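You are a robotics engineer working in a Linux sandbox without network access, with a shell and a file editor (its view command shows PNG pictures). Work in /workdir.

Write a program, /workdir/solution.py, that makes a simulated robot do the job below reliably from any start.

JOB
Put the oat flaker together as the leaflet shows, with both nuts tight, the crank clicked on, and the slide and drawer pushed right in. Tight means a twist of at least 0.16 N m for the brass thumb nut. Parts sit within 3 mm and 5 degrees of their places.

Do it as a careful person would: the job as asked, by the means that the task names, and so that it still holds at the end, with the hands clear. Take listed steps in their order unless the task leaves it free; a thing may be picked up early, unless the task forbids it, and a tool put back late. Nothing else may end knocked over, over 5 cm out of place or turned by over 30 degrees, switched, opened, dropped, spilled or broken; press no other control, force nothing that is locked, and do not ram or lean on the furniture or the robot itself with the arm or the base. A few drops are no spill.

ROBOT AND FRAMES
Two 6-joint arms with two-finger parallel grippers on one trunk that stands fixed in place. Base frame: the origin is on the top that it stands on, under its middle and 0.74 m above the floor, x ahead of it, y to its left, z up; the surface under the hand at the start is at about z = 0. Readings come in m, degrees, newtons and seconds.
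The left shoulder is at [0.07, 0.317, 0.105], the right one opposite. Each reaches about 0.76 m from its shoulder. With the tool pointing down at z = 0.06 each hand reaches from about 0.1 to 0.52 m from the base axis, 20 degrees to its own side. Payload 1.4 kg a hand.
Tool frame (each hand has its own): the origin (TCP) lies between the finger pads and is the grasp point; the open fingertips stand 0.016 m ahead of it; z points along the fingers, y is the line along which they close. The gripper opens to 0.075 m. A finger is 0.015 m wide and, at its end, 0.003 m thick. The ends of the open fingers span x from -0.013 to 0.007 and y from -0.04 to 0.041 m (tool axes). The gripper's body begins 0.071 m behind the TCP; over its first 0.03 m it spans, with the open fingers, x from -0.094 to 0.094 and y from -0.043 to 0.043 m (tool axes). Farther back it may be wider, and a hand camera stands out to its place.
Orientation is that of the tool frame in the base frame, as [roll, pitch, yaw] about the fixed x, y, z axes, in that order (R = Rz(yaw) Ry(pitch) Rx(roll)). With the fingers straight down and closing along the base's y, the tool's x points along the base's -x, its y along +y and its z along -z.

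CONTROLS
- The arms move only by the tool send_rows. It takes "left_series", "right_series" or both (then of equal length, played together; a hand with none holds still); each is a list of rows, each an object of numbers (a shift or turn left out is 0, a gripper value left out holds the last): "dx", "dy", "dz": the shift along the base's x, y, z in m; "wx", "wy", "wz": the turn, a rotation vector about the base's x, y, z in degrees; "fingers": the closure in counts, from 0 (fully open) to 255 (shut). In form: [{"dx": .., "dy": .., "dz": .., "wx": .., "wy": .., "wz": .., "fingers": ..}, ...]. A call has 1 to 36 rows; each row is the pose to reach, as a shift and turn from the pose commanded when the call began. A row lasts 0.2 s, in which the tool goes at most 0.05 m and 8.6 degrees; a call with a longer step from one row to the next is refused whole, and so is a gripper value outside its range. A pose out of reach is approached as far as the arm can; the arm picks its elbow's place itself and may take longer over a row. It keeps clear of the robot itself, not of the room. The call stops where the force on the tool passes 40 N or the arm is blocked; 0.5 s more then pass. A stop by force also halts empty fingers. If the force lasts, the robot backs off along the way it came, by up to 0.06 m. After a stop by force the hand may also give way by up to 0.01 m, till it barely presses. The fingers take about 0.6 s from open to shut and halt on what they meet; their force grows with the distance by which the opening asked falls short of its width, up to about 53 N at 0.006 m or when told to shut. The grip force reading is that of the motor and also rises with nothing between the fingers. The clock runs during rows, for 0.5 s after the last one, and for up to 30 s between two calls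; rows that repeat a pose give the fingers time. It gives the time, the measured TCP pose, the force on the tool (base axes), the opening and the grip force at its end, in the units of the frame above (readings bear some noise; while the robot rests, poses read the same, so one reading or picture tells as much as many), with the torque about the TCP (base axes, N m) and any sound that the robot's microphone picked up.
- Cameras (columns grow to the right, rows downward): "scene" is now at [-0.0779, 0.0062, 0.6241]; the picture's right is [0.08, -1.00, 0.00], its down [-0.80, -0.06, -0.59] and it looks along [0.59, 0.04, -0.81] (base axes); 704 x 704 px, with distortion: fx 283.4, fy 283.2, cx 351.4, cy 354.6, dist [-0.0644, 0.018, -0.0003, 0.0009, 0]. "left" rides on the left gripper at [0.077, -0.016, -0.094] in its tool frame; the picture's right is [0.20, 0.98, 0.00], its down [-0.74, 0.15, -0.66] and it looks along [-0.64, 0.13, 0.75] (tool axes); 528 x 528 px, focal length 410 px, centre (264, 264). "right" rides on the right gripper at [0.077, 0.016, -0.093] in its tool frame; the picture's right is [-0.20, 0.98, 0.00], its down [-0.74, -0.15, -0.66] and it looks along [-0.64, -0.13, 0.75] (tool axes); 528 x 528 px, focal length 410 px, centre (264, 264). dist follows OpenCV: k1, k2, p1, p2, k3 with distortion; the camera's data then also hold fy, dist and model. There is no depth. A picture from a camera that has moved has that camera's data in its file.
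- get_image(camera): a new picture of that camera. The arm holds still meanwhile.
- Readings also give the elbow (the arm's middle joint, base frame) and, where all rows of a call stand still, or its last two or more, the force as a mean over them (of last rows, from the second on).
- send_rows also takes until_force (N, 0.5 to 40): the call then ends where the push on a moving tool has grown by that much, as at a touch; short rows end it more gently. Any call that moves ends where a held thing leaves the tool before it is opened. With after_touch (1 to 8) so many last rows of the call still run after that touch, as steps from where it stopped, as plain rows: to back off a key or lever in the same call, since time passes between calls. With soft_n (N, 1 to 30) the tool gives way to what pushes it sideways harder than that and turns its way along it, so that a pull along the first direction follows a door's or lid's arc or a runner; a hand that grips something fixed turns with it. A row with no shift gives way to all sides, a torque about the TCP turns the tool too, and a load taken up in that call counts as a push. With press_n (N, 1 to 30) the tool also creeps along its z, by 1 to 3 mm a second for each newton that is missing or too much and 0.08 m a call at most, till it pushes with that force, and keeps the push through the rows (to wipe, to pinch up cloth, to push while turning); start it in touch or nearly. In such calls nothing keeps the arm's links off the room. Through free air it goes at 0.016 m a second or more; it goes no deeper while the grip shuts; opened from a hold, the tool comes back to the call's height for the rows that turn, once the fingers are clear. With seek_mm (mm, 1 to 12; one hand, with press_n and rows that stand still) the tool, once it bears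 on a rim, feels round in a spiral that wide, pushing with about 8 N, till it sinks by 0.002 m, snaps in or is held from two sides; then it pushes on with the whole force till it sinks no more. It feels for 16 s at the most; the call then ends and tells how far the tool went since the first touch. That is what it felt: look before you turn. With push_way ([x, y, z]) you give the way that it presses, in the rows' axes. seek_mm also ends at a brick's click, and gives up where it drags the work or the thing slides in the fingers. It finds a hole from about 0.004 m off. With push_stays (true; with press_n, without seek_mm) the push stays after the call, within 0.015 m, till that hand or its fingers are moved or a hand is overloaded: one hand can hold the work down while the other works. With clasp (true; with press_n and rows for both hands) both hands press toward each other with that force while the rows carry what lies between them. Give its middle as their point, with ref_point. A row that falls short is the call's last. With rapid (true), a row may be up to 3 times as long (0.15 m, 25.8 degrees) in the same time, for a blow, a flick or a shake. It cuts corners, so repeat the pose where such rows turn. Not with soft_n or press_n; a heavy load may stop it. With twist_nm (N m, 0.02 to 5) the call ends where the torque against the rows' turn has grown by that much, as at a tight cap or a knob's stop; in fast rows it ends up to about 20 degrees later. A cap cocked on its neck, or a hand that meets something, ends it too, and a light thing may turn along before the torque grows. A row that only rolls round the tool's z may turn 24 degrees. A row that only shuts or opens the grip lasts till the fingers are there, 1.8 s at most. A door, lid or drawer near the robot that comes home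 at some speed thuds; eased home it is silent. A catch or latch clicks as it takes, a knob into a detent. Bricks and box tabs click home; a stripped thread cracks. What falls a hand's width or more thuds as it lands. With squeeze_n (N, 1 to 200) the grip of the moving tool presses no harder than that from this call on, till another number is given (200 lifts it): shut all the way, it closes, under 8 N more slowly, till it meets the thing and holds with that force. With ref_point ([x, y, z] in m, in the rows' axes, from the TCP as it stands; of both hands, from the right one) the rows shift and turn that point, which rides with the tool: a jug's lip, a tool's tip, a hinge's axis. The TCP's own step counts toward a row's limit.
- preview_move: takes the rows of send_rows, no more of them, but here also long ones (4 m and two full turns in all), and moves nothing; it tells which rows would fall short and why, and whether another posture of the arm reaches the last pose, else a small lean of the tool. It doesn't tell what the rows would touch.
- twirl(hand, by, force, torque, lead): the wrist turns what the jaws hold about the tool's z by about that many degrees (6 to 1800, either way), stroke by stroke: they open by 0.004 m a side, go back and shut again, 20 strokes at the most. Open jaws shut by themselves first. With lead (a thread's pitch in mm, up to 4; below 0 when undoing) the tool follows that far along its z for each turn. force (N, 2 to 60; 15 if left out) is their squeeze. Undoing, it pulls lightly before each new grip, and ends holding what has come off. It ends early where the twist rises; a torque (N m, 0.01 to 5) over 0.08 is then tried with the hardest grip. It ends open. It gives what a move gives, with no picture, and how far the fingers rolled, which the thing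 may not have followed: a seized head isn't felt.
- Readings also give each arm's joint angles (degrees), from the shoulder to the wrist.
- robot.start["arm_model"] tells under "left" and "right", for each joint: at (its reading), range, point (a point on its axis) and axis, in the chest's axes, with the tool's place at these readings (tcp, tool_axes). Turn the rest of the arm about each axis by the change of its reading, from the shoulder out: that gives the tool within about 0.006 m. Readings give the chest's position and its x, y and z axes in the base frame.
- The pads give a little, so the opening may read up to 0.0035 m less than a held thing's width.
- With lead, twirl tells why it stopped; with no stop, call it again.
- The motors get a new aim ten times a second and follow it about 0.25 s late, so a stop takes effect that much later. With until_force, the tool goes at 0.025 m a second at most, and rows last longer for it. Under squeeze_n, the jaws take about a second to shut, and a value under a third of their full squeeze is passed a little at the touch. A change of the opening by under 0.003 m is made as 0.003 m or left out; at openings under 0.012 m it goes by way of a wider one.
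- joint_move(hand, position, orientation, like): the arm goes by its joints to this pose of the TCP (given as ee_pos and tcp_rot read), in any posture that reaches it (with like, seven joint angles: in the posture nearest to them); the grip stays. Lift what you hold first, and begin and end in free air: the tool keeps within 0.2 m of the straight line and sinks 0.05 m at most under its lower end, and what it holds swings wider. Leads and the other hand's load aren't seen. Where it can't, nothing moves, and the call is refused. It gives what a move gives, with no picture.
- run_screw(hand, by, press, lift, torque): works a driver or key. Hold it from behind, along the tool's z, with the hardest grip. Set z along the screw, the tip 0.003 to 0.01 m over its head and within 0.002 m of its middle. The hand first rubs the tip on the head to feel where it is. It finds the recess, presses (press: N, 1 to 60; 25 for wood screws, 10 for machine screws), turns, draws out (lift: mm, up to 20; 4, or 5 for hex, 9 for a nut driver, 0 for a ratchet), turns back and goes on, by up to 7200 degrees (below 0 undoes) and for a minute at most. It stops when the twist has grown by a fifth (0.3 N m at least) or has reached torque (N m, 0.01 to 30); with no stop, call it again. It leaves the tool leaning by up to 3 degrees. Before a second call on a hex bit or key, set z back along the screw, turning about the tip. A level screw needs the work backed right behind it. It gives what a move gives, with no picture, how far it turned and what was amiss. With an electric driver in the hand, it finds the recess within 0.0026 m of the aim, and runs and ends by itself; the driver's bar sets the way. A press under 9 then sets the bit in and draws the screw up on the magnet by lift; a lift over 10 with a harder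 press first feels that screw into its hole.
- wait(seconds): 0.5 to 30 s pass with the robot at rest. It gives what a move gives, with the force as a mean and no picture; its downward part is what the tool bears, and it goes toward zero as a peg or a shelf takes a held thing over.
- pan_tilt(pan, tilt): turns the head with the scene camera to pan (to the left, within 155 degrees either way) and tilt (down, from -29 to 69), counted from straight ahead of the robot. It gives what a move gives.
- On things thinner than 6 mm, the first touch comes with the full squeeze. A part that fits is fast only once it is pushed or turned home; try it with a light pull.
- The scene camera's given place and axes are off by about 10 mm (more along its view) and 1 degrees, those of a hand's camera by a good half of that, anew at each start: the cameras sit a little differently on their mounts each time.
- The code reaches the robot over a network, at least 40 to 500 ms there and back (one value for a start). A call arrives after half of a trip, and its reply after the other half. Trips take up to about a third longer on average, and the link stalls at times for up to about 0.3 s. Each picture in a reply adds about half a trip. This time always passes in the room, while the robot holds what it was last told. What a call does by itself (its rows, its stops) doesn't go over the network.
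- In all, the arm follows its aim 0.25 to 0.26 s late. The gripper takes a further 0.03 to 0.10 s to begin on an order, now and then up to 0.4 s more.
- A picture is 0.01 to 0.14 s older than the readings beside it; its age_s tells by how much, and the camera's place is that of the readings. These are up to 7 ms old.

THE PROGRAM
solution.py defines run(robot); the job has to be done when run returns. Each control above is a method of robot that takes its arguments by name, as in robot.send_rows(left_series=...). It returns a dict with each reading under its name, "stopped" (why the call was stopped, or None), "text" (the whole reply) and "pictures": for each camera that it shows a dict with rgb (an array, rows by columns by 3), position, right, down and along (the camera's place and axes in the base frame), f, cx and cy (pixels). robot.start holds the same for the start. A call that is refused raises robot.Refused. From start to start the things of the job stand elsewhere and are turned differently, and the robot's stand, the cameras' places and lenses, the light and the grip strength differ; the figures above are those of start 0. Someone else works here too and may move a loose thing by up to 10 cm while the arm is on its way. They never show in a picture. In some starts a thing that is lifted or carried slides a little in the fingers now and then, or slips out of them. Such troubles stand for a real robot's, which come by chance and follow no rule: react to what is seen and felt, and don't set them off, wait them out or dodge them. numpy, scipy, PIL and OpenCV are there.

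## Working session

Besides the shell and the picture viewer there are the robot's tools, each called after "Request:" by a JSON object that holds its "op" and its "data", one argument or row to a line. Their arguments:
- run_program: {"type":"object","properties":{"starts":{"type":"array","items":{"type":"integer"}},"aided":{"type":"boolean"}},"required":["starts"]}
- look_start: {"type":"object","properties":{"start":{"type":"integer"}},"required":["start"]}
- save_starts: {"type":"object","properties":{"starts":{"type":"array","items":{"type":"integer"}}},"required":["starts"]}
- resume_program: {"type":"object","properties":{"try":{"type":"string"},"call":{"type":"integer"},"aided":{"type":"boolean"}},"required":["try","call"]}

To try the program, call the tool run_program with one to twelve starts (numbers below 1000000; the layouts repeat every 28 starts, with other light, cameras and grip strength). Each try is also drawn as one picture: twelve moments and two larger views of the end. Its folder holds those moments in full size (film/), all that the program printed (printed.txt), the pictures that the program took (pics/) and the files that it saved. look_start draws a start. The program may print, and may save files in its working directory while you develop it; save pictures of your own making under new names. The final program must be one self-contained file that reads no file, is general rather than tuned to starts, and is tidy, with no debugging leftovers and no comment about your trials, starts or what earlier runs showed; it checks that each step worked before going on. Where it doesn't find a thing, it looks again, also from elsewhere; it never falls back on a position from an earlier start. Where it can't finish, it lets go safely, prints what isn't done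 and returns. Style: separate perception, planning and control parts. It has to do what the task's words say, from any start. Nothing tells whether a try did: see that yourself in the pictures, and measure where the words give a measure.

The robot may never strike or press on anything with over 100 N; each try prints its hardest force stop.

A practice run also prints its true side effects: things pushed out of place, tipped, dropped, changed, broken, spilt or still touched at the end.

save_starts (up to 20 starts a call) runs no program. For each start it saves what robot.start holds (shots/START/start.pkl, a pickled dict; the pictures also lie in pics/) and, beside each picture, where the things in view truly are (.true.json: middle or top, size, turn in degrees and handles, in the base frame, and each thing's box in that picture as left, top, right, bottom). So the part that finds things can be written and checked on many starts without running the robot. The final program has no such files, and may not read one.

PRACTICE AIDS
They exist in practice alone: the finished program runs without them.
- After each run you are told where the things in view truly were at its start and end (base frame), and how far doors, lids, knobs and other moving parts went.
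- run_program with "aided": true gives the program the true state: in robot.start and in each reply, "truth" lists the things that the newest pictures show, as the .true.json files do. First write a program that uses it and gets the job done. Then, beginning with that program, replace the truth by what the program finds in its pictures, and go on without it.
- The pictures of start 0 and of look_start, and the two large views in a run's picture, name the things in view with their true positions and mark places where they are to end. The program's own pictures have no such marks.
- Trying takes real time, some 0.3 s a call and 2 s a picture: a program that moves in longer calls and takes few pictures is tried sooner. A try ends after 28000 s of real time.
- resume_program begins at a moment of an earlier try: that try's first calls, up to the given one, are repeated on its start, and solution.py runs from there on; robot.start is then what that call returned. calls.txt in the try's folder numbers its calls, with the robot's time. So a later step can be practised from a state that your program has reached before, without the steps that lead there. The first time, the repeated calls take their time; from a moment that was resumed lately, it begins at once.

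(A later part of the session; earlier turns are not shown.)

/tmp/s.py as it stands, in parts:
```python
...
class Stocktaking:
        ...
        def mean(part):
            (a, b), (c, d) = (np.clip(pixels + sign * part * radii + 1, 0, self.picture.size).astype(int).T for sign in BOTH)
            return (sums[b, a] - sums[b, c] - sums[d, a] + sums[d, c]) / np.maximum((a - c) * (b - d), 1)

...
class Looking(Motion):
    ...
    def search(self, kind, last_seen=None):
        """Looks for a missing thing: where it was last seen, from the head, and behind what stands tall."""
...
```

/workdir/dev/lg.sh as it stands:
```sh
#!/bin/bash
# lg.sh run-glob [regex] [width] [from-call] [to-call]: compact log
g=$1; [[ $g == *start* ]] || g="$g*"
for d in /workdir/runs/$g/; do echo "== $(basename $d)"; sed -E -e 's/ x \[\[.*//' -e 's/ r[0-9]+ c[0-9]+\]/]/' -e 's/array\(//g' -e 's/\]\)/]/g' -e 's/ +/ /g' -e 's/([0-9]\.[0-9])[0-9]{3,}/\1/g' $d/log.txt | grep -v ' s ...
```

View /workdir/view/a.png

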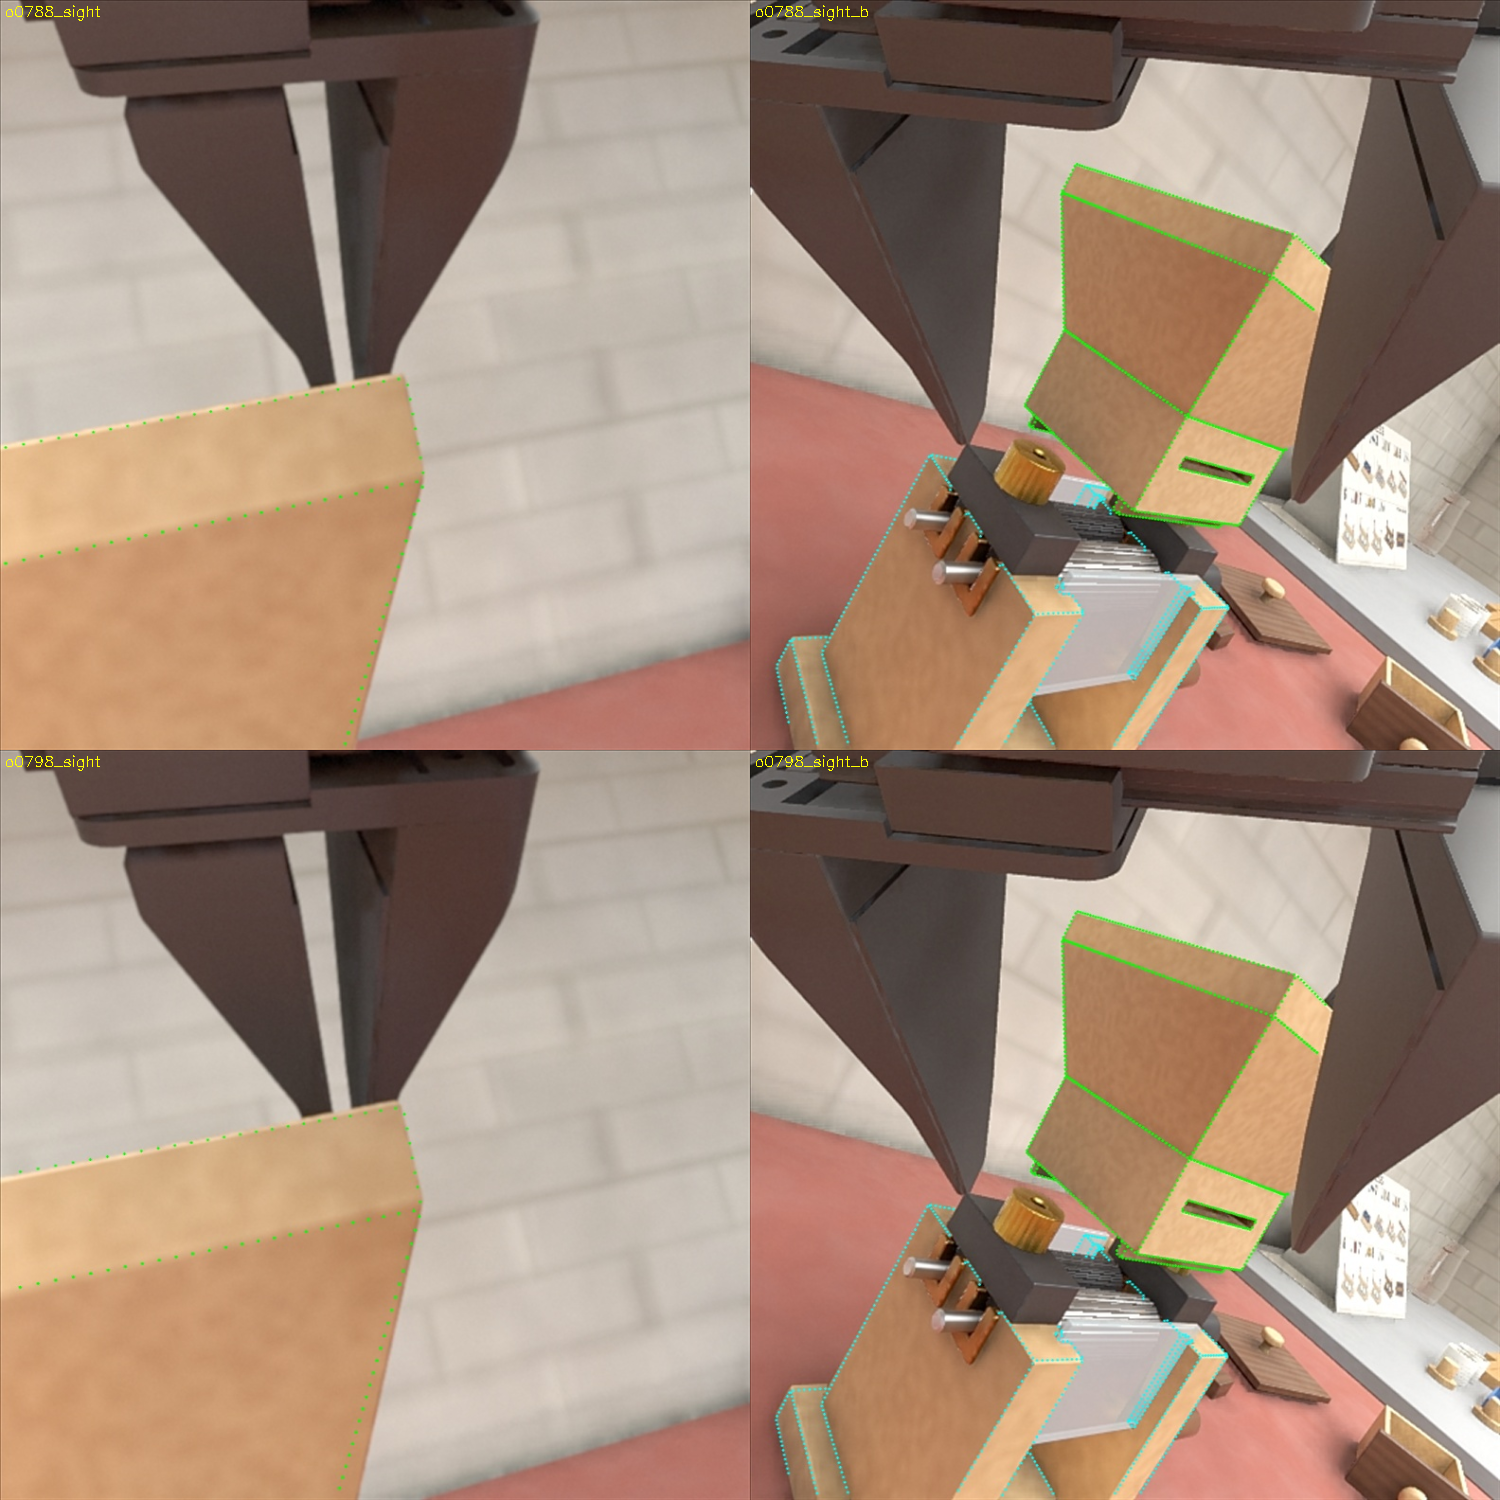

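```bash
cd /workdir && N=200 dev/lg.sh 063_start107 'stroke|tight|error|pulled|CHECK' 120 380 700 | awk 'NR<8 || NR>45' | cut -c1-110 | awk '{printf "%s\n",$0}' | tail -62; grep -n -A22 'def turning_strokes' src/h_planning.py; sed -n 40,58p src/c_parts.py
```

```text
[578 879s] tighten 0.10 0.07
[579 880s] tighten 0.12 0.05
[580 881s] tighten 0.07 0.05
[581 882s] tighten 0.09 0.05
[582 882s] tighten 0.13 0.08
[583 883s] tighten 0.13 0.08
[585 887s] stroke 0.04 22.3 [-0.23 -0.12 0.64 -0.11 -0.15 0.27]
[588 895s] stroke 0.06 22.5 [-0.41 -0.21 -1.62 0.34 -0.05 0.3 ]
[591 904s] stroke 0.08 22.5 [-0.54 -0.52 0.52 0.07 -0.35 0.16]
[594 912s] stroke 0.04 22.5 [-0.62 -0.2 -1.45 0.07 -0.15 0.16]
[597 921s] stroke 0.11 22.9 [-0.7 -0.19 -2.26 0.16 -0.05 0.51]
[600 929s] stroke 0.09 22.9 [ 0.08 -0.09 -0.32 -0.02 -0.25 0.32]
[603 938s] stroke 0.10 22.9 [-0.21 -0.08 -0.91 -0.02 -0.15 0.42]
[606 947s] stroke 0.03 23.2 [-0.09 -0.18 -1.19 -0.02 0.04 0.22]
[609 955s] stroke 0.04 23.2 [-0.71 0.22 -1.34 -0.2 -0.06 0.23]
[612 964s] stroke 0.11 23.2 [-0.38 -0.67 -2.82 0.25 0.05 0.35]
[614 966s] tighten 0.07 0.04
[615 966s] tighten 0.07 0.07
[616 967s] tighten 0.08 0.08
[617 968s] tighten 0.15 0.06
[618 969s] tighten 0.05 0.03
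[619 970s] tighten 0.09 0.08
[620 970s] tighten 0.11 0.06
[621 971s] tighten 0.08 0.06
[622 972s] tighten 0.05 0.05
[623 972s] tighten 0.06 0.06
[624 973s] tighten 0.04 0.01
[625 974s] tighten 0.03 0.06
[626 975s] tighten 0.04 0.08
[627 976s] tighten 0.08 0.07
[628 976s] tighten 0.04 0.08
[629 977s] tighten 0.02 0.04
[631 981s] stroke 0.04 23.2 [-0.58 -0.05 -3.34 -0.11 0.04 0.17]
[634 989s] stroke 0.13 22.9 [-0.9 -0.18 -1.16 -0.02 0.05 0.42]
[636 991s] tighten 0.04 0.07
[637 992s] tighten 0.05 0.04
[638 993s] tighten 0.10 0.1
[639 994s] tighten 0.05 0.05
[640 994s] tighten 0.13 0.1
[641 995s] tighten 0.07 0.08
[642 996s] tighten 0.01 0.02
[643 997s] tighten 0.08 0.07
[644 997s] tighten 0.05 0.05
[645 998s] tighten 0.04 0.06
[646 999s] tighten 0.14 0.08
[647 1000s] tighten 0.12 0.08
[648 1000s] tighten 0.07 0.09
[649 1001s] tighten 0.10 0.07
[650 1002s] tighten 0.06 0.04
[651 1003s] tighten 0.14 0.09
[653 1006s] stroke 0.07 22.3 [-0.8 -0.17 -1.43 -0.2 -0.05 0.43]
[656 1015s] stroke 0.08 22.3 [-1.31 -0.27 -1.72 -0.2 -0.15 0.33]
[659 1024s] stroke 0.07 22.5 [-1.18 -0.46 -3.16 0.16 0.15 0.11]
[662 1032s] stroke 0.04 22.5 [-0.6 -0.17 -0.62 -0.02 -0.05 0.22]
[665 1041s] stroke 0.11 22.9 [-1.98 -0.65 -4.25 0.16 -0.05 0.31]
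[668 1049s] stroke 0.09 22.5 [-1.06 -0.53 -4.63 0.16 0.15 0.21]
[671 1058s] stroke 0.09 22.5 [-1.8 -0.36 -2.7 0.07 -0.15 0.06]
[674 1066s] stroke 0.06 22.5 [-1.49 -0.38 -1. 0.16 0.04 0. ]
[677 1075s] stroke 0.34 22.3 [-2.05 -0.44 -2.45 -0.37 0.17 1.66]
[679 1077s] tighten 0.48 0.52
[680 1077s] tight False
[682 1079s] CHECKPOINT right nut
473:def turning_strokes(world, nut, step=8):
474-    """The arm, and its tool poses in the nut's frame, for the longest clockwise stroke round a nut."""
475-    best = (-np.inf, None, None)
476-    for arm in world.arms:
477-        space = Space(world, arm, [nut], alone=True)
478-        outward = np.degrees(np.arctan2(*(nut.middle - arm.kin.mount[:3, 3])[1::-1])) - yaw_of(nut.place)
479-        for lean in (10, 15, 20, 25, 30, 35):
480-            grasp = shift(z=0.008) @ turn(Y, -lean) @ FINGERS_DOWN @ shift(z=-FINGERTIP)
481-            tools = np.array([turn(Z, outward - angle) @ grasp for angle in np.arange(-7, 8) * step])
482-            joints, slack = arm.kin.solve(nut.place @ tools)
483-            able = (slack > 4) & (space.room(joints, arm.spheres(0.034)) > 0.002)
484-            runs, count = ndimage.label(able)
485-            if count:
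486-                tools = tools[runs == np.argmax(np.bincount(runs[able]))]
487-                best = max(best, (len(tools) * step - lean, arm, tools), key=lambda row: row[0])
488-    return best[1:]
489-
490-
491-def in_the_way(world, zone, places, but):
492-    """The loose parts that a shape would come close to in any of some poses."""
493-    points = placed_points(np.array(places), zone.spheres).reshape(-1, 3)
494-    return [thing for thing in world.movable() if thing is not but and thing.distance(points).min() < 0.008]
495-
        solids += [block((8 * side, 10.85 * side), (13 * end, 15.4 * end), (0.3, 21.4)) for end in BOTH]
    return Shape(solids, spacing=0.001)


def roller_shape(right_end, *collar):
    drum = lathed(1, (0, 0), [(-34, 14), (-33, 15), (33, 15), (34, 14)], 0.6)
    return Shape([drum, rod(1, (0, 0), 4, (-right_end, 80), sides=18), *collar], spacing=0.0015)


def clamp_shape():
    tongues = [block((12.9 * end, 18.6 * end), (-9.9, 9.9), (-7.5, 0)) for end in BOTH]
    return Shape([block((-31, 31), (-12, 12), (0, 17)), *tongues], [circle(2, (0, 0), 3.5, z) for z in (0, 17)], 0.001)


def crank_shape():
    grip = lathed(1, (0, -75), [(-20, 7.5), (-23, 9.6), (-72, 9.6), (-75, 7.5)], 0.7, 20)
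    arm = Solid(np.vstack([ring(1, (0, z), 6.7, y, 16) for z in (0, -75) for y in (-19.7, -13.7)]))
    return Shape([rod(1, (0, 0), 10, (-19.7, 0)), arm, grip], spacing=0.0012)
```

```bash
cd /workdir && ls runs/063_start107 | grep -v -E '^(o0|o1|ck)' ; ls runs/063_start107/film | head -20; tail -3 runs/063_start107/printed.txt | cut -c1-300; python3 - <<'E'
import glob,re,numpy as np
rows=[]
for f in sorted(glob.glob('/workdir/runs/06[23]_start*/log.txt')):
    cur=None
    for l in open(f):
        if ' strokes ' in l: cur=dict(f=f.split('/')[3],head=l.split('strokes')[1].split(),z=[],x=[],t=[]); rows.append(cur)
        elif ' stroke ' in l:
            v=[float(a) for a in l.split('[')[2].split(']')[0].split()]; cur['z'].append(v[2]); cur['x'].append(v[:2])
        elif ' tighten ' in l: cur['t'].append(float(l.split()[-2]))
for r in rows:
    z=np.array(r['z']); n=len(z)
    print(r['f'],r['head'][0],r['head'][1],'%.0f'%np.degrees(np.arccos(-float(r['head'][2]))),n,'z',' '.join('%.1f'%a.mean() for a in np.array_split(z,4)),'min %.1f'%z[n//2:].min(),'xy',np.mean(r['x'][-n//4:],0).round(1),'T',r['t'][-1],len(r['t']))
E
```

```text
calls.txt
film
film.png
log.txt
pics
printed.txt
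solution.py
00_0s.png
01_43s.png
02_113s.png
03_177s.png
04_271s.png
05_522s.png
06_643s.png
07_879s.png
08_1085s.png
09_1340s.png
10_1836s.png
11_2030s.png
Gave up: the hopper does not go in.
Not done: hopper, slide, drawer, lid.
062_start100 left 15 15 21 z -0.5 -1.0 -1.1 0.1 min -2.7 xy [ 0.7 -0.4] T 0.46 9
062_start100 right 15 15 21 z 0.3 0.1 -0.2 -0.1 min -1.9 xy [0.6 0.2] T 0.42 10
062_start101 left 15 20 21 z 0.2 0.2 -0.1 1.0 min -1.1 xy [-0.1 -0.9] T 0.46 1
062_start101 right 15 25 21 z 0.0 0.2 -0.5 0.1 min -1.2 xy [0.6 0.6] T 0.4 15
062_start102 right 15 15 28 z 0.9 1.0 0.8 0.9 min -0.8 xy [0.8 1.5] T 0.39 5
062_start102 right 15 10 22 z -1.6 -1.8 -1.1 -0.2 min -2.0 xy [1.5 0.1] T 0.41 10
062_start103 left 15 20 21 z 1.5 0.7 0.0 -0.5 min -2.5 xy [ 0.4 -0.4] T 0.41 1
062_start103 right 15 20 21 z -0.4 -0.3 -0.6 -0.3 min -3.1 xy [1.6 0.6] T 0.45 2
062_start104 left 15 25 23 z 0.1 0.1 -0.1 0.4 min -2.3 xy [ 1.4 -0.2] T 0.38 25
062_start104 right 15 15 21 z 0.1 0.5 -0.5 0.2 min -1.3 xy [0.  0.6] T 0.45 1
062_start105 left 15 20 22 z -0.5 -0.3 -1.5 0.5 min -3.3 xy [ 0.8 -0.4] T 0.39 10
062_start105 right 15 20 21 z -0.1 -0.2 0.8 0.2 min -1.5 xy [0.8 1. ] T 0.41 3
062_start106 left 15 20 23 z 0.1 0.1 -0.3 -0.6 min -2.4 xy [ 0.4 -0.5] T 0.47 3
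062_start106 right 15 15 22 z -0.9 0.2 1.0 -0.2 min -0.7 xy [-0.1  0.2] T 0.48 17
062_start119 right 15 15 21 z 0.5 0.1 0.3 -0.4 min -1.2 xy [0.3 0.5] T 0.59 1
062_start119 right 15 10 30 z -1.5 -0.5 -0.8 -1.0 min -2.1 xy [1.2 0.4] T 0.48 5
062_start96 right 15 25 22 z -0.4 -0.2 0.2 -0.0 min -1.1 xy [0.1 0.6] T 0.42 17
062_start96 right 15 20 21 z -0.4 -1.3 -1.3 -1.3 min -2.4 xy [-0.1  0.2] T 0.46 1
062_start97 right 15 15 22 z 0.1 -0.7 0.4 -1.1 min -3.4 xy [ 0.5 -0. ] T 0.38 33
062_start97 right 15 10 30 z -2.4 -2.1 -2.0 -1.4 min -3.2 xy [0.4 0.3] T 0.44 4
062_start98 left 15 20 28 z 0.4 0.9 1.3 1.2 min 0.6 xy [ 1.  -0.3] T 0.42 5
062_start98 right 15 20 22 z 0.6 0.2 0.4 0.7 min -0.7 xy [1.2 0.2] T 0.39 7
062_start99 left 15 15 21 z -0.4 0.9 0.3 0.3 min -1.2 xy [ 0.9 -0.4] T 0.36 1
062_start99 right 15 15 21 z -0.0 -0.2 -0.7 -0.2 min -1.2 xy [1.3 0.5] T 0.47 1
063_start107 left 15 15 22 z -0.5 0.3 -0.0 0.1 min -1.2 xy [-0.2 -0.7] T 0.43 20
063_start107 left 15 25 24 z -1.3 -1.2 -2.3 -2.6 min -4.6 xy [-1.5 -0.4] T 0.48 65
063_start108 left 15 10 21 z -1.9 -1.8 -2.1 -1.1 min -2.7 xy [ 1.2 -0.5] T 0.45 1
063_start109 left 15 20 21 z -0.0 -0.1 -1.2 -1.2 min -2.5 xy [ 0.1 -1. ] T 0.4 1
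063_start109 left 15 25 21 z 0.3 -0.7 -0.3 -0.8 min -4.5 xy [ 0.5 -0.7] T 0.37 6
063_start110 left 15 25 21 z 0.4 0.1 0.6 0.2 min -0.7 xy [ 0.4 -1.2] T 0.4 3
063_start110 right 15 20 21 z 0.3 1.1 0.7 0.1 min -0.7 xy [-0.  1.] T 0.36 2
063_start111 right 15 20 22 z 0.1 -0.2 0.5 -0.3 min -2.1 xy [-0.   0.7] T 0.39 17
063_start111 right 15 10 21 z -1.0 -2.1 -2.8 -1.7 min -4.7 xy [0.2 0.2] T 0.41 7
063_start112 left 15 10 21 z -2.3 -2.4 -1.9 -2.5 min -3.5 xy [ 0.9 -0.1] T 0.42 1
063_start112 left 15 20 34 z 0.3 0.2 0.5 0.0 min -2.3 xy [1.6 0.5] T 0.4 8
063_start113 left 15 15 21 z 0.2 0.1 0.1 -0.0 min -2.9 xy [ 0.8 -0.3] T 0.39 7
063_start113 left 15 25 21 z 1.1 0.2 0.1 0.5 min -1.4 xy [ 1.3 -0.2] T 0.38 2
063_start114 left 15 25 21 z 0.2 0.4 0.2 0.1 min -1.9 xy [ 1.3 -0.8] T 0.4 2
063_start114 right 15 15 21 z 0.4 0.3 -0.1 0.8 min -1.5 xy [ 0.1 -0.5] T 0.43 1
063_start115 left 15 20 21 z -0.3 0.0 0.1 0.5 min -1.1 xy [-0.7 -0.6] T 0.36 4
063_start115 right 15 20 21 z 0.4 1.1 0.7 -0.2 min -1.4 xy [1.2 0.5] T 0.43 8
063_start116 left 15 10 21 z -2.8 -2.7 -2.0 -1.8 min -3.6 xy [ 0.6 -0.3] T 0.46 1
063_start116 left 15 15 21 z -0.0 -1.1 -0.4 -0.8 min -3.3 xy [ 1.4 -0.2] T 0.52 1
063_start117 left 15 20 21 z -1.3 0.0 -0.8 -0.1 min -2.0 xy [-0.4 -0.4] T 0.38 10
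063_start117 right 15 15 21 z -0.2 0.3 -0.6 -0.9 min -3.5 xy [0.8 0.4] T 0.39 1
063_start118 left 15 20 22 z 0.5 0.3 -0.0 -0.9 min -2.2 xy [ 2.6 -0.5] T 0.54 17
063_start118 right 15 15 29 z -0.4 -0.3 0.8 -0.6 min -1.8 xy [0.2 0.9] T 0.5 5
```

```bash
cd /workdir && N=24 dev/lg.sh 063_start110 'hover|entered|sunk|error|pushed' 130 800 850;  N=14 dev/lg.sh 063_start110 'hover|entered|sunk|error|pushed' 130 960 1030; N=16 dev/lg.sh 063_start117 'hover|entered|sunk|error|closed|moves' 150 340 365; N=8 dev/lg.sh 063_start117 'hover|entered|sunk|error|closed|moves' 150 396 430; N=22 dev/lg.sh 063_start111 . 250 815 845
```

```text
== 063_start110
[809 1255s] hover [-1.31 1.76 -0.67 0.27 0.68 -0.02] [ 0. -0. 0.]
[810 1260s] entered 0 short 4.4 [-4.81 -3.15 -0.05 -0.64 0.34 0.67] [-1.7 -3.2 -2.6]
[814 1263s] hover [ 1.55 3.66 -1.45 -0.1 -0.91 -1.17] [0. 0.05 0.04]
[815 1267s] entered 1 short 3.3 [-3.78 -1.76 0.07 -0.52 0.19 0.86] [-2.4 -2.6 -2.9]
[819 1270s] hover [-0.44 -0.78 -0.44 -0.31 -0.49 0.17] [0.01 0.33 0.42]
[820 1274s] entered 2 short 3.8 [-4.12 -1.5 -0.06 -0.56 0.36 0.59] [-1.4 -2.8 -3. ]
[824 1278s] hover [-0.54 -0.43 -2.55 -0.18 0. -0.11] [ 0.01 0.39 -0.46]
[825 1282s] entered 3 short 3.7 [-3.93 -1.3 -0.23 -0.3 0.43 0.45] [-1.8 -2.9 -2.5]
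[829 1285s] hover [ 0.52 0.2 -0.61 0.14 -0.45 0.29] [-0.01 -0.28 1.57]
[830 1289s] entered 4 short 4.4 [-4.76 -1.82 0.42 -0.68 0.49 0.6 ] [-2.6 -2.5 -2.1]
[834 1292s] hover [ 0.53 1.11 -1.48 0.14 -0.33 -0.26] [ 0.01 0.28 -0.53]
[835 1296s] entered 5 short 3.6 [-3.91 -1.65 -0.02 -0.4 0.51 0.57] [-2. -2.2 -3.5]
[839 1300s] hover [ 0. 0.22 -1.07 -0.05 -0.04 0.09] [-0. 0. -1.38]
[840 1304s] entered 6 short 3.5 [-3.8 -1.88 -0.39 -0.43 0.52 0.6 ] [-1.5 -2.5 -2.5]
[844 1307s] hover [ 0.45 -0.35 -0.62 -0.17 -0.17 0.07] [ 0. 0.33 -4.91]
[845 1311s] entered 7 short 6.2 [-6.79 -5.92 -8.62 -1.86 1.17 0.74] [-2.8 -3.8 -2. ]
== 063_start110
[986 1513s] hover [ 0.43 -0.59 -0.28 0.25 -0. 0.38] [ 0. -0. 0.]
[987 1517s] entered 0 short 2.5 [-2.74 -2.85 -1.1 -0.58 0.32 0.34] [-1.1 -3.1 -2.9]
[988 1519s] sunk 1.5 short 6.4 [-6.95 -2.62 0.11 -0.32 1.4 1.14] [-3.2 -3.7 -1.9]
[993 1522s] error slide [-48.31 -2.58 -0.54 0.52 -0.28 3.45]
[1001 1540s] pushed 3 None [-1.7 1.49 2.78 0.05 -0.49 0.74] [-7.3 2.7 1.7]
[1002 1541s] pushed 7 None [ 5.25 2.09 15.01 -2.5 -1.92 2.31] [-7.7 2.9 2.2]
[1012 1558s] error slide [ 0.13 0.95 -0.66 0.22 -0.24 -0.91]
== 063_start117
[340 559s] moves clamp [517.06 88.41 12.24] [('left', 89, [ 0.64, -0. , -0.77], [343.33, 54.08])]
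[346 568s] closed 23.7 24.0 [-2.61 0.63 -3.92 -0.08 -0.01 0.28] [ 4. -1.4 -0.4]
[353 576s] hover [-0.24 0.18 -2.95 0.05 0.34 -0.12] [ 0. 0. -0.]
[354 579s] entered 0 short 1.0 [ 0.5 0.65 1.02 -0.1 -0.11 0.22] [-1.8 2. -2.9]
[355 581s] sunk 1.5 short 4.8 [ 0.51 -0.05 4.82 -0.5 -0.55 0.28] [-0.2 -0.6 4.7]
[356 583s] sunk 3 short 5.2 [ 1.86 0.11 5.15 -0.45 -1.24 -0.14] [-0.5 0.7 0.4]
[357 585s] sunk 3 short 5.2 [ 1.81 -0.23 5.15 -0.22 -1.4 -0.86] [ 0.1 -0.2 3.2]
[358 588s] sunk 4 short 4.9 [ 1.51 -0.22 4.94 -0.98 -1.89 -0.39] [-2.3 3.9 0.3]
[359 590s] sunk 4 short 4.9 [ 1.85 0.14 4.91 -0.87 -1.65 -0.85] [-2. 3.5 -1. ]
[360 593s] sunk 4 short 4.9 [ 1.46 -0.13 4.91 -1.3 -1.25 -1.45] [-2.6 3.5 1.3]
== 063_start117
[405 670s] moves clamp [480.57 456.41 12.25] [('left', 64, [ 0.34, -0. , -0.94], [343.33, 54.08])]
[411 680s] closed 23.7 24.0 [ 1.04 0.16 1.18 0.15 0.15 -0.28] [-1.3 -1.3 0. ]
[419 689s] hover [-1.12 1.07 -1.93 0.78 0.01 0.15] [ 0. 0. -0.]
[420 692s] entered 0 short 0.8 [-0.31 -0.17 0.8 0.17 0. -0.02] [-2.2 1.9 -2.5]
[421 694s] sunk 1.5 short 1.0 [-0.09 -0.21 0.96 0.1 0.03 0.08] [ 1.2 -1.4 2.4]
[425 697s] error clamp [-0.31 -0.03 0.87 -0.09 0.35 0.2 ]
[430 703s] moves clamp [160.37 17.36 12.25] [('right', 81, [ 0.34, -0. , -0.94], [342.8 , -48.52])]
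== 063_start111
[815 1433s] sunk 1.5 short -0.8 [ 0.73 0.22 0.73 0.04 0.35 -0.07] [-1.8 -2.5 -1.8]
[820 1436s] fit inspect drawer 0.65/751 frame 0.54/428
[820 1436s] error drawer [-46.57 -1.13 0.12 0.15 -0.08 0.09]
[827 1454s] fit align frame 0.76/228 drawer 0.75/144
[829 1460s] call send_rows {} stopped: stopped in row 15 (right hand): the force on the tool passed its limit at 46 N (the readings are from after the stop); the commanded pose is now the measured one | stops so far: 1, the hardest at 46 N / stopped 
[829 1460s] pushed 3 stopped in row 15 (right hand): the force on the tool passed its limit at 46 N (the readings are from after the stop); the commanded pose is now the measured one [-5.75 -4.46 3.61 -2.4 -1.33 0.47] [-2.9 -1.2 0.6]
[836 1468s] fit inspect drawer 0.66/302 frame 0.76/483
[836 1468s] error drawer [-0.07 0.59 0.54 -0.5 -0.63 -0.56]
[836 1468s] CHECKPOINT drawer
[839 1474s] fit locate lid lid 0.78/307
[839 1474s] moves lid [ 463.52 -381.06 19.35] [('right', 99, [ 0.31, 0.56, -0.77], [341.25, -96.71])]
[843 1480s] fit before grasp lid 0.75/206
[845 1484s] closed 24.6 25.8 [ 0.48 0.09 0.12 -0.01 0.1 -0.2 ] [-0.3 -1.8 2. ]
```

```bash
cd /workdir && python3 - <<'E'
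import glob,re,collections,numpy as np
D=collections.defaultdict(list); S=collections.defaultdict(list); H=collections.defaultdict(list)
for f in sorted(glob.glob('/workdir/runs/06[0123]_start*/log.txt')):
    kind=None
    for l in open(f):
        m=re.search(r'has_room ([a-z ]+) (-?[\d.]+) (-?[\d.]+)',l)
        if m: H[m.group(1)].append((float(m.group(2)),float(m.group(3))))
        m=re.search(r'fit sight ([a-z ]+) \d',l)
        if m: kind=m.group(1)
        m=re.search(r'entered \d short (\S+)',l)
        if m and not (kind=='hopper' and '107' in f): D[kind].append(float(m.group(1)))
for k,v in D.items():
    print(k,len(v),dict(sorted(collections.Counter(np.floor(v).astype(int).tolist()).items())))
for k,v in H.items(): print(k,np.percentile(np.array(v)[:,0],[0,5,50]).round(1),np.percentile(np.array(v)[:,1],[0,5,50]).round(1))
E
grep -n -A16 'def has_room' src/h_planning.py; N=24 dev/lg.sh 063_start110 'hover|entered|sunk|error|closed|moves' 130 280 335
```

```text
bush 243 {-6: 1, -5: 3, -4: 9, -3: 30, -2: 19, -1: 7, 0: 15, 1: 32, 2: 18, 3: 7, 4: 8, 5: 7, 6: 5, 7: 8, 8: 14, 9: 42, 10: 15, 12: 1, 13: 2}
short roller 32 {-2: 1, -1: 5, 0: 8, 1: 6, 2: 5, 3: 5, 4: 2}
long roller 36 {-1: 1, 0: 5, 1: 10, 2: 3, 3: 4, 4: 3, 6: 2, 7: 3, 8: 1, 10: 1, 11: 1, 12: 1, 13: 1}
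guard 96 {-2: 2, -1: 4, 0: 17, 1: 24, 2: 8, 3: 3, 10: 1, 12: 3, 13: 5, 14: 17, 15: 8, 16: 4}
clamp 60 {-2: 1, -1: 5, 0: 16, 1: 28, 2: 10}
crank 28 {-3: 4, -2: 14, -1: 6, 0: 2, 8: 2}
hopper 35 {1: 3, 2: 16, 3: 4, 5: 1, 6: 1, 7: 1, 10: 4, 24: 4, 25: 1}
slide 50 {-1: 4, 0: 11, 1: 8, 2: 2, 3: 9, 4: 6, 5: 4, 6: 4, 8: 1, 10: 1}
drawer 26 {-1: 1, 0: 3, 1: 13, 2: 6, 3: 1, 5: 2}
lid 27 {1: 1, 2: 16, 3: 10}
bush [ 5.5  8.7 18. ] [-8.5  2.8  3.5]
short roller [10.7 11.1 18.6] [ 7.2  7.4 14.4]
long roller [ 9.6  9.6 22.8] [0.6 0.8 2.7]
guard [ 3.5  6.8 13.1] [2.9 3.1 3.6]
clamp [ 2.5 10.5 19.5] [-0.3 -0.1  3.4]
crank [ 6.9  8.1 12.5] [1.2 1.2 2.7]
hopper [ 6.5  7.7 19.9] [21.6 37.4 60. ]
slide [ 3.7  9.4 16.6] [ 0.9  0.9 10.6]
drawer [ 5.5  5.5 15.2] [-1.2 -0.2  2.3]
lid [ 9.8 10.4 14.3] [44.  44.1 44.6]
nut [5.  5.4 9.4] [8.  8.  8.1]
458:def has_room(world, thing, stop):
459-    """Whether the arm stays clear of everything on the route to a stop, as the thing now lies in its hand."""
460-    arm = thing.holder
461-    joints, slack = arm.kin.solve(np.array([*stop.route, stop.place]) @ inverse(thing.grip))
462-    log("has_room", thing.kind.name, "%.1f %.1f" % (slack.min(), 1e3 * Space(world, arm, alone=True).gaps(joints, arm.spheres())[1].min()))  #D
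463-    return slack.min() > -5 and Space(world, arm, alone=True).gaps(joints, arm.spheres())[1].min() > -0.004
464-
465-
466-def stops_in_reach(world, thing, stops):
467-    """The stops that a held thing can be taken to as it is held, the best first."""
468-    grasping = Grasping(world, thing.holder, thing)
469-    return sorted((stop for stop in stops if grasping.able(stop, [thing.grasp]) and has_room(world, thing, stop)),
470-                  key=lambda stop: grasping.costs(stop)[thing.grasp])
471-
472-
473-def turning_strokes(world, nut, step=8):
474-    """The arm, and its tool poses in the nut's frame, for the longest clockwise stroke round a nut."""
== 063_start110
[284 404s] closed 29.2 30.0 [ 0.24 -0.63 0.45 0.43 0.04 -0.15] [-2.2 -0.4 1.4]
[291 411s] hover [-1.8 -0.59 0.2 -0.5 0.11 0.17] [ 0. -0. 0.]
[292 415s] entered 0 short 1.9 [ 1.98 0.2 2.3 -0.65 -0.27 0.1 ] [ 0.2 0.3 -1.1]
[293 416s] sunk 1.5 short 3.0 [ 1.9 0.38 3.22 -0.46 -0.57 0.1 ] [ 0.2 1.2 -0.5]
[294 418s] sunk 3 short 2.7 [ 1.77 1.1 2.72 0.02 -1.07 0.13] [-0.7 1.6 -2.7]
[295 420s] sunk 3 short 2.6 [ 2.12 0.69 2.69 -0.17 -1.07 0.01] [ 0.5 3.5 -4.5]
[296 422s] sunk 4 short 2.7 [ 1.78 -0.34 2.8 -0.17 -0.87 0.01] [ 0.4 0. -3.1]
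[297 424s] sunk 4 short 2.5 [ 2.99 0.52 2.66 -0.37 -1.17 0.07] [-0.3 4.5 -4.1]
[298 427s] sunk 4 short 3.1 [ 2.04 0.23 3.13 -0.08 -1.07 0.08] [ 0.3 4.4 -4. ]
[307 436s] hover [-1.67 -1.26 -3.09 0.02 0.39 -0.2 ] [ 0. -0. 0.]
[308 440s] entered 0 short 4.0 [ 2.13 0.7 3.97 0.01 -0.41 0.07] [ 1.3 0.7 -1.2]
[309 441s] sunk 1.5 short 2.5 [ 2.6 0.4 2.62 -0.17 -0.8 0.04] [ 0.3 -0.7 0.3]
[310 443s] sunk 3 short 2.7 [ 1.57 0.27 2.72 -0.08 -0.79 0.17] [-0.8 3.8 -3.3]
[311 445s] sunk 3 short 2.7 [ 1.62 0.88 2.74 -0.08 -0.79 0.17] [ 0.7 4.2 -3.6]
[312 447s] sunk 4 short 2.6 [ 1.82 0.96 2.71 -0.18 -0.69 0.27] [ 0.5 3.5 -3. ]
[313 449s] sunk 4 short 2.9 [ 1.79 1.11 2.98 -0.18 -0.8 0.14] [ 0.3 3.6 -4.3]
[314 451s] sunk 4 short 2.7 [ 1.7 1.33 2.81 -0.18 -0.9 0.14] [ 1.2 4.5 -3.3]
[323 460s] hover [-1.14 -0.93 1.52 0.02 0.13 0.05] [ 0. -0. 0.]
[324 464s] entered 0 short 12.3 [ 2.33 1.47 12.26 0.12 -1.34 0.68] [ 1.7 -2.3 0.5]
[327 468s] hover [-1.87 0.93 1.63 -0.07 -0.22 0.12] [0.02 0.2 0. ]
[328 472s] entered 1 short 11.1 [ 3.22 1.03 11.2 -0.13 -1.08 0.39] [0.6 0. 2.1]
```

```bash
cd /workdir && sed -n 215,457p src/h_planning.py; grep -n -B2 -A32 '^KINDS' src/e_world.py
```

```text
    ranges = np.tile(ranges, len(VIEW_TURNS))
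    sight = poses[:, :3, :3] @ arm.camera[:3, :3] @ unit([0, -0.17, 1])
    eyes = target - sight * ranges[:, None]
    poses[:, :3, 3] = eyes - poses[:, :3, :3] @ arm.camera[:3, 3]
    q, slack = arm.kin.solve(poses)
    cost = np.abs(np.degrees(np.arcsin(-sight[:, 2])) - elevation) + 60 * (ranges / distance - 1)
    cost += 0.04 * np.abs(q - arm.joints).sum(1) + 0.1 * np.abs(q[:, 4] - 90)
    if azimuth is not None:
        cost += 0.7 * np.abs(wrap(np.degrees(np.arctan2(sight[:, 1], sight[:, 0])) - azimuth))
    order = np.flatnonzero((slack > 3) & np.isfinite(arm.penalties(poses)))
    order = order[np.argsort(cost[order])]
    space, spheres, found = Space(world, arm), arm.spheres(None if world.load(arm) else Arm.FULL_OPENING), []
    hiding = Space(world, arm, skip, alone=True)
    for batch in np.array_split(order, max(1, len(order) // 25)):
        if len(batch) == 0 or len(found) >= limit:
            break
        found += [poses[i] for i in batch[space.room(q[batch], spheres) > room] if hiding.shows(eyes[i], target)]
    return found[:limit]


def paced(kin, joints, room):
    """Thins a dense joint path out to rows of one time step each, shorter where there is little room."""
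    poses = kin.chain(joints)[0]
    moves = np.diff(poses[:, :3, 3], axis=0)
    turned = Rotation.from_matrix(poses[1:, :3, :3] @ poses[:-1, :3, :3].transpose(0, 2, 1)).magnitude()
    lengths = np.maximum(np.linalg.norm(moves, axis=1), 0.33 * turned)
    time = np.r_[0, np.cumsum(lengths / np.clip(0.012 + 0.9 * np.minimum(room[1:], room[:-1]), 0.012, 0.044) + 1e-9)]
    ticks = np.linspace(0, time[-1], int(time[-1]) + 2)[1:]
    return np.stack([np.interp(ticks, time, column) for column in joints.T], 1)


class Stop:
    """A pose of a thing where it is taken or left.

    way is the shift that takes the thing or the open hand clear of there, and gap is how far each finger opens.
    The route lists poses that the thing passes through in the hand, the farthest first, and the mouth
    is a point that the hand's camera should see from the first of them.
    """

    def __init__(self, place, way, gap, route=None, mouth=None):
        self.place, self.way, self.gap, self.mouth = place, np.asarray(way, float), gap, mouth
        self.route = route or [pose(way) @ place]

    def admits(self, tools):
        return np.ones(len(tools), bool)

    def backed_off(self, tools, part=1.0):
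        """Tool poses moved along the way, save that an open hand goes backward instead of across its fingers."""
        across = (tools[..., :3, 1] @ self.way)[..., None]
        ways = self.way - across * tools[..., :3, 1] - np.abs(across) * tools[..., :3, 2]
        moved = np.array(tools)
        moved[..., :3, 3] += part * norm(self.way) * ways / (np.linalg.norm(ways, axis=-1, keepdims=True) + 1e-9)
        return moved


Move = collections.namedtuple("Move", "arm grasp source target")


def table_stop(thing, place):
    height = np.ptp(apply(place, thing.shape.corners)[:, 2])
    return Stop(place, Z * (0.012 + min(height, 0.022)), 0.006)


class Grasping:
    """Rates the grasps of one thing, for one arm."""

    def __init__(self, world, arm, thing):
        self.arm, self.kind = arm, thing.kind
        self.space = Space(world, arm, [thing], alone=True)
        self.known = {}

    def costs(self, stop):
        """What each grasp costs at a stop, as far as is known; infinite where it cannot be done."""
        if stop not in self.known:
            tools = stop.place @ self.kind.grasps
            q, slack = self.arm.kin.solve(tools)
            camera = tools[:, 2] @ self.arm.nominal_camera[:, 3]
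            able = (slack > 2.5) & (camera > 0.022) & stop.admits(tools)
            for poses in [place @ self.kind.grasps for place in stop.route] + [stop.backed_off(tools)]:
                slack[able] = np.minimum(slack[able], self.arm.kin.solve(poses[able])[1])
                able &= slack > 2.5
            lean = np.degrees(np.arccos(np.clip(-tools[:, 2, 2], -1, 1)))
            cost = self.kind.costs / 2 + 0.3 * np.maximum(10 - slack, 0) + 0.02 * np.abs(q[:, 4] - 90) + 0.03 * lean
            cost += 20 * max(0.0, norm((stop.place - self.arm.kin.mount)[:2, 3]) - 0.42) + self.arm.penalties(tools)
            if stop.mouth is not None:
                cameras = stop.route[0] @ self.kind.grasps @ self.arm.nominal_camera
                sight = stop.mouth - cameras[:, :3, 3]
                cost += 6 * ((sight * cameras[:, :3, 2]).sum(1) < 0.8 * np.linalg.norm(sight, axis=1))
            self.known[stop] = np.where(able, cost, np.inf), set()
        return self.known[stop][0]

    def check(self, stop, grasp):
        """Adds the costs for want of room and of a view to one grasp; tells whether that was still to do."""
        costs, checked = self.known[stop]
        if grasp in checked:
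            return False
        checked.add(grasp)
        tool = stop.place @ self.kind.grasps[grasp]
        joints = self.arm.kin.solve([stop.backed_off(tool, part) for part in (0, 0.3, 0.6, 1)])[0]
        room = self.space.room(joints, self.arm.spheres(self.kind.widths[grasp] + 2 * stop.gap)).min()
        if room > 0 and len(stop.route) > 1:
            joints = self.arm.kin.solve(np.array(stop.route) @ self.kind.grasps[grasp])[0]
            room = min(room, self.space.room(joints, self.arm.spheres(self.kind.widths[grasp])).min())
        if room > 0 and stop.mouth is None:
            eye = (stop.backed_off(tool) @ self.arm.nominal_camera)[:3, 3]
            costs[grasp] += 0 if self.space.shows(eye, apply(stop.place, self.kind.shape.middle)) else 3
        costs[grasp] += np.inf if room < 0.0005 else 1500 * max(0.003 - room, 0) + 150 * max(0.01 - room, 0)
        return True

    def able(self, stop, grasps=None):
        """Whether any of the grasps can be done at a stop."""
        costs = self.costs(stop)
        for grasp in np.argsort(costs) if grasps is None else grasps:
            if np.isfinite(costs[grasp]):
                self.check(stop, grasp)
                if np.isfinite(costs[grasp]):
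                    return True
        return False


def cheapest_moves(graspings, source, targets, halts=(), limit=np.inf, direct=True):
    """The cheapest chain of moves from the source to a target, by way of halts on the table; or None."""
    if not targets or not any(grasping.able(source) for grasping in graspings):
        return None
    stops = [source, *halts, *targets]
    first_target, size = 1 + len(halts), len(graspings[0].kind.grasps)

    def row(k):
        return np.concatenate([grasping.costs(stops[k]) for grasping in graspings])

    costs = np.array([row(k) for k in range(len(stops))])
    links = np.array([(costs + costs[k]).min(1) for k in range(len(stops))]) + 10
    for _ in range(1200):
        links[first_target:] = np.inf
        links[0, first_target:] += 0 if direct else np.inf
        total, before = dijkstra(links, indices=0, return_predecessors=True)
        chain = [first_target + int(np.argmin(total[first_target:]))]
        if not total[chain[0]] < limit:
            return None
        while chain[0] != 0:
            chain.insert(0, before[chain[0]])
        moves, changed = [], set()
        for a, b in zip(chain, chain[1:]):
            which, grasp = divmod(int(np.argmin(costs[a] + costs[b])), size)
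            moves.append(Move(graspings[which].arm, grasp, stops[a], stops[b]))
            changed.update(k for k in (a, b) if graspings[which].check(stops[k], grasp))
        if not changed:
            return moves
        for k in changed:
            costs[k] = row(k)
            links[k] = links[:, k] = (costs + costs[k]).min(1) + 10
    return None


def free_spots(world, thing, count, shunned):
    """Points on the table, within easy reach and apart from each other and the shunned ones, where a thing has room."""
    spots = np.array([(x, y, 0.0) for x in np.arange(0.14, 0.47, 0.02) for y in np.arange(-0.5, 0.51, 0.02)])
    for point in shunned:
        spots = spots[np.linalg.norm((spots - point)[:, :2], axis=1) > 0.15 + thing.shape.radius]
    others = [other for other in world.things if other is not thing]
    others += [obstacle(world.frame.place, (-100, 70), (-155, -80), (0, 130))]
    room = np.min([other.distance(spots + z * Z) for other in others for z in (0.005, 0.05, 0.1)], 0) - thing.shape.radius
    reach = np.array([np.linalg.norm(spots - arm.kin.mount[:3, 3], axis=1) for arm in world.arms])
    merit = np.minimum(room, 0.08) - 0.5 * np.abs(reach.min(0) - 0.3) + 0.03 * (reach.max(0) < 0.42)
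    merit[(room < 0.012) | (reach.min(0) < 0.2)] = -np.inf
    chosen = []
    while len(chosen) < count and np.isfinite(merit.max()):
        chosen.append(spots[np.argmax(merit)])
        merit[np.linalg.norm(spots - chosen[-1], axis=1) < 0.1] = -np.inf
    return chosen


def table_halts(world, thing, poses, shunned=()):
    """Stops on the table for a thing that is to lie in one of these ways."""
    return [table_stop(thing, thing.kind.at(spot, yaw, lying)) for spot in free_spots(world, thing, 6, shunned)
            for lying in poses for yaw in thing.kind.yaws(lying, 22.5)]


def toppling_poses(thing):
    """Poses, not too far turned from a tumbled thing's, from which it falls into one that is nearer to upright."""
    kind, up = thing.kind, thing.place[2, :3]
    poses = {tuple(T[2, :3].round()): T for T in (lying @ alike for lying in kind.lying for alike in kind.alike)}
    tipped = [T @ turn(np.cross(up, T[2, :3]), 20) for T in poses.values()
              if abs(up @ T[2, :3]) < 0.5 and (T[2, :3] - up) @ kind.lying[0][2, :3] > 0.5]
    if not tipped and up[2] < -0.9:
        tipped = [turn(Y, 65 * side) for side in BOTH]
    return [on_table(kind.shape, T) for T in tipped]


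def plan_moves(world, thing, targets):
    """Moves that bring a loose thing to a target, setting it down on the way if need be, or else begin to right it."""
    graspings = [Grasping(world, arm, thing) for arm in world.arms]
    source, toppling = table_stop(thing, thing.place), toppling_poses(thing)
    as_it_lies = [thing.place] if toppling else []
    return (cheapest_moves(graspings, source, targets, limit=26)
            or cheapest_moves(graspings, source, targets, table_halts(world, thing, thing.kind.halting))
            or cheapest_moves(graspings, source, table_halts(world, thing, toppling), table_halts(world, thing, as_it_lies)))


def plan_removal(world, thing, point):
    """The move that sets a loose thing down well away from a point, as a list; or None."""
    graspings = [Grasping(world, arm, thing) for arm in world.arms]
    halts = table_halts(world, thing, thing.kind.lying[:1], shunned=[point])
    return cheapest_moves(graspings, table_stop(thing, thing.place), halts)


def blockers(world, thing, targets):
    """The loose parts, lightest first, but for any one of which a thing could be taken to a target."""
    near = [other for other in world.movable() if 0 < norm(other.middle - thing.middle) < other.shape.radius + 0.15]
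    for other in sorted(near, key=lambda each: WEIGHTS[each.kind.name]):
        world.things.remove(other)
        moves = plan_moves(world, thing, targets)
        world.things.append(other)
        if moves:
            yield other


def shoves(world, thing):
    """Pushes along the table that leave a thing easier to grasp, the best first: where they begin, and their strokes."""
    graspings = [Grasping(world, arm, thing) for arm in world.arms]
    points = np.maximum(apply(thing.place, thing.shape.spheres[:, :3]), [-1, -1, 0.004])
    spots, rated = np.array(free_spots(world, thing, 6, ())), []
    tall = apply(thing.place, thing.shape.points)
    tall = tall[tall[:, 2] > 0.007]
    middle = (tall.min(0) + tall.max(0)) / 2
    for way in (T[:3, 0] for T in turns(Z, 22.5)):
        start = middle * [1, 1, 0] + 0.008 * Z + way * (((tall - middle) @ way).min() - 0.012)
        for length in (0.015, 0.03, 0.05, 0.08):
            if graspings[0].space.distance(points[None] + length * way, np.zeros(len(points))).min() < 0.001:
                break
            stops = [table_stop(thing, spun(thing, yaw, length * way)) for yaw in (-30, 0, 30)]
            ease = sum(any(grasping.able(stop) for grasping in graspings) for stop in stops)
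            remote = np.linalg.norm(spots - thing.middle - length * way, axis=1).min(initial=1)
            rated.append((ease - 5 * remote, start, (length + 0.01) * way))
    return [row[1:] for row in sorted(rated, key=lambda row: -row[0])]


def plan_retaking(world, thing, seat):
    """Moves that take a part which sits badly and put it into its seat anew; or None."""
    graspings = [Grasping(world, arm, thing) for arm in world.arms]
    return cheapest_moves(graspings, Stop(thing.place, seat.way, seat.gap), [seat])


105-WEIGHTS = {"bush": 0.4, "short roller": 2.8, "long roller": 2.9, "guard": 0.2, "clamp": 0.5, "nut": 0.5, "crank": 0.8,
106-           "hopper": 2.2, "slide": 0.6, "drawer": 0.95, "lid": 1.2}
107:KINDS = {kind.name: kind for kind in (
108-    Kind("leaflet", LEAFLET, tint=(0.21, -0.02), facing=10), Kind("frame", FRAME, tint=(0.48, 0.22), facing=60),
109-    Kind("hopper", HOPPER, tint=(0.56, 0.24), grasps=hopper_grasps(),
110-         lying=[np.eye(4), turn(X, 76.4), turn(X, -76.4), turn(Y, 78.9), turn(Y, -78.9), turn(X, 180)]),
111-    Kind("bowl", BOWL, tint=(0.2, -0.06), alike=turns(Z, 15)),
112-    Kind("drawer", DRAWER, tint=(0.54, 0.2), grasps=drawer_grasps(),
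113-         lying=[np.eye(4), *(turn(Y, 4.9) @ turn(X, 90 * side) for side in BOTH), turn(Y, 90), turn(Y, 176.6)]),
114-    Kind("lid", LID, tint=(0.54, 0.09), alike=turns(Z, 90), grasps=round_grasps(29, 25.8, [8])),
115-    Kind("roller rest", REST), Kind("guard block", GUARD_BLOCK, alike=HALF_TURNS),
116-    Kind("long roller", LONG_ROLLER, alike=turns(Y, 15), grasps=roller_grasps()),
117-    Kind("short roller", SHORT_ROLLER, alike=[flip @ spin for flip in HALF_TURNS for spin in turns(Y, 15)],
118-         grasps=roller_grasps()),
119-    Kind("guard", GUARD, 2, alike=HALF_TURNS, halting=0,
120-         grasps=pinches((0, 0, 50), X, 3.8, [7, 4], leans=range(-60, 61, 10))),
121-    Kind("slide", SLIDE, tint=(0.21, -0.05), lying=[np.eye(4), turn(Y, 170)],
122-         grasps=[row for z, along in ((10, -Z), (5, Z)) for row in
123-                 pinches((-8.5, 0, z), Y, 28.8, [4], 0, along, range(-70, 71, 10))]),
124-    Kind("clamp", CLAMP, 2, (0.22, -0.11), alike=HALF_TURNS, lying=[np.eye(4), turn(X, 180), turn(X, 90)],
125-         grasps=pinches((0, 0, 10), Y, 24, [5, 3]) + pinches((0, 0, 8.5), X, 62, [4], 5)),
126-    Kind("crank", CRANK, tint=(0.42, -0.02), grasps=crank_grasps(), facing=60,
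127-         lying=[turn(Y, -90), turn(X, -79.2), turn(Y, 90)], halting=2),
128-    Kind("nut", NUT, 2, (0.75, 0.56), alike=turns(Z, 15), lying=[np.eye(4), turn(X, 90)],
129-         grasps=round_grasps(9, 23.8, [4])),
130-    Kind("bush", BUSH, 4, (1.04, 0.35), alike=HALF_TURNS,
131-         grasps=pinches((0, 0, 10), Y, 30.8, [5.5, 3.5]) + pinches((0, 0, 13), X, 19, [4], 4),
132-         lying=[np.eye(4), turn(X, 180), turn(Y, 90), turn(X, 90)]))}
133-STANDS = {
134-    "full roller rest": (("roller rest", np.eye(4)), ("long roller", shift(-0.0313, 0, 0.024)),
135-                         ("short roller", shift(0.0313, 0, 0.024))),
136-    "full guard block": (("guard block", np.eye(4)), ("guard", shift(-0.024, 0, 0.005)), ("guard", shift(0.024, 0, 0.005)))}
137:KINDS.update({name: Kind(name, merged([(KINDS[member].shape, T) for member, T in STANDS[name]]), tint=(0.25, -0.03), **more)
138-              for name, more in zip(STANDS, ({"facing": 60}, {"alike": HALF_TURNS}))})
139-STOOD = {member: name for name, members in STANDS.items() for member, _ in members}
140-SET_OUT = [kind for kind in KINDS.values() if kind.name not in STOOD]
141-
142-
143-class Thing:
144-    """One thing in the room.  While an arm holds it, its pose follows from that arm's."""
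145-
146-    def __init__(self, kind, place):
147-        self.kind, self.shape = kind, kind.shape
148-        self.place, self.fitted, self.tumbled = place, False, False
149-        self.holder = self.grasp = self.grip = self.grasped = self.width = None
150-
151-    @property
152-    def pose(self):
153-        return self.place if self.holder is None else self.holder.pose @ self.grip
154-
155-    @property
156-    def middle(self):
157-        return apply(self.pose, self.shape.middle)
158-
159-    @property
160-    def dropped(self):
161-        return self.holder.opening < 0.5 * self.width
162-
163-    @property
164-    def askew(self):
165-        """Whether it lies otherwise than it usually does."""
166-        return self.pose[2, :3] @ self.kind.lying[0][2, :3] < 0.99
167-
168-    @property
169-    def top(self):
```

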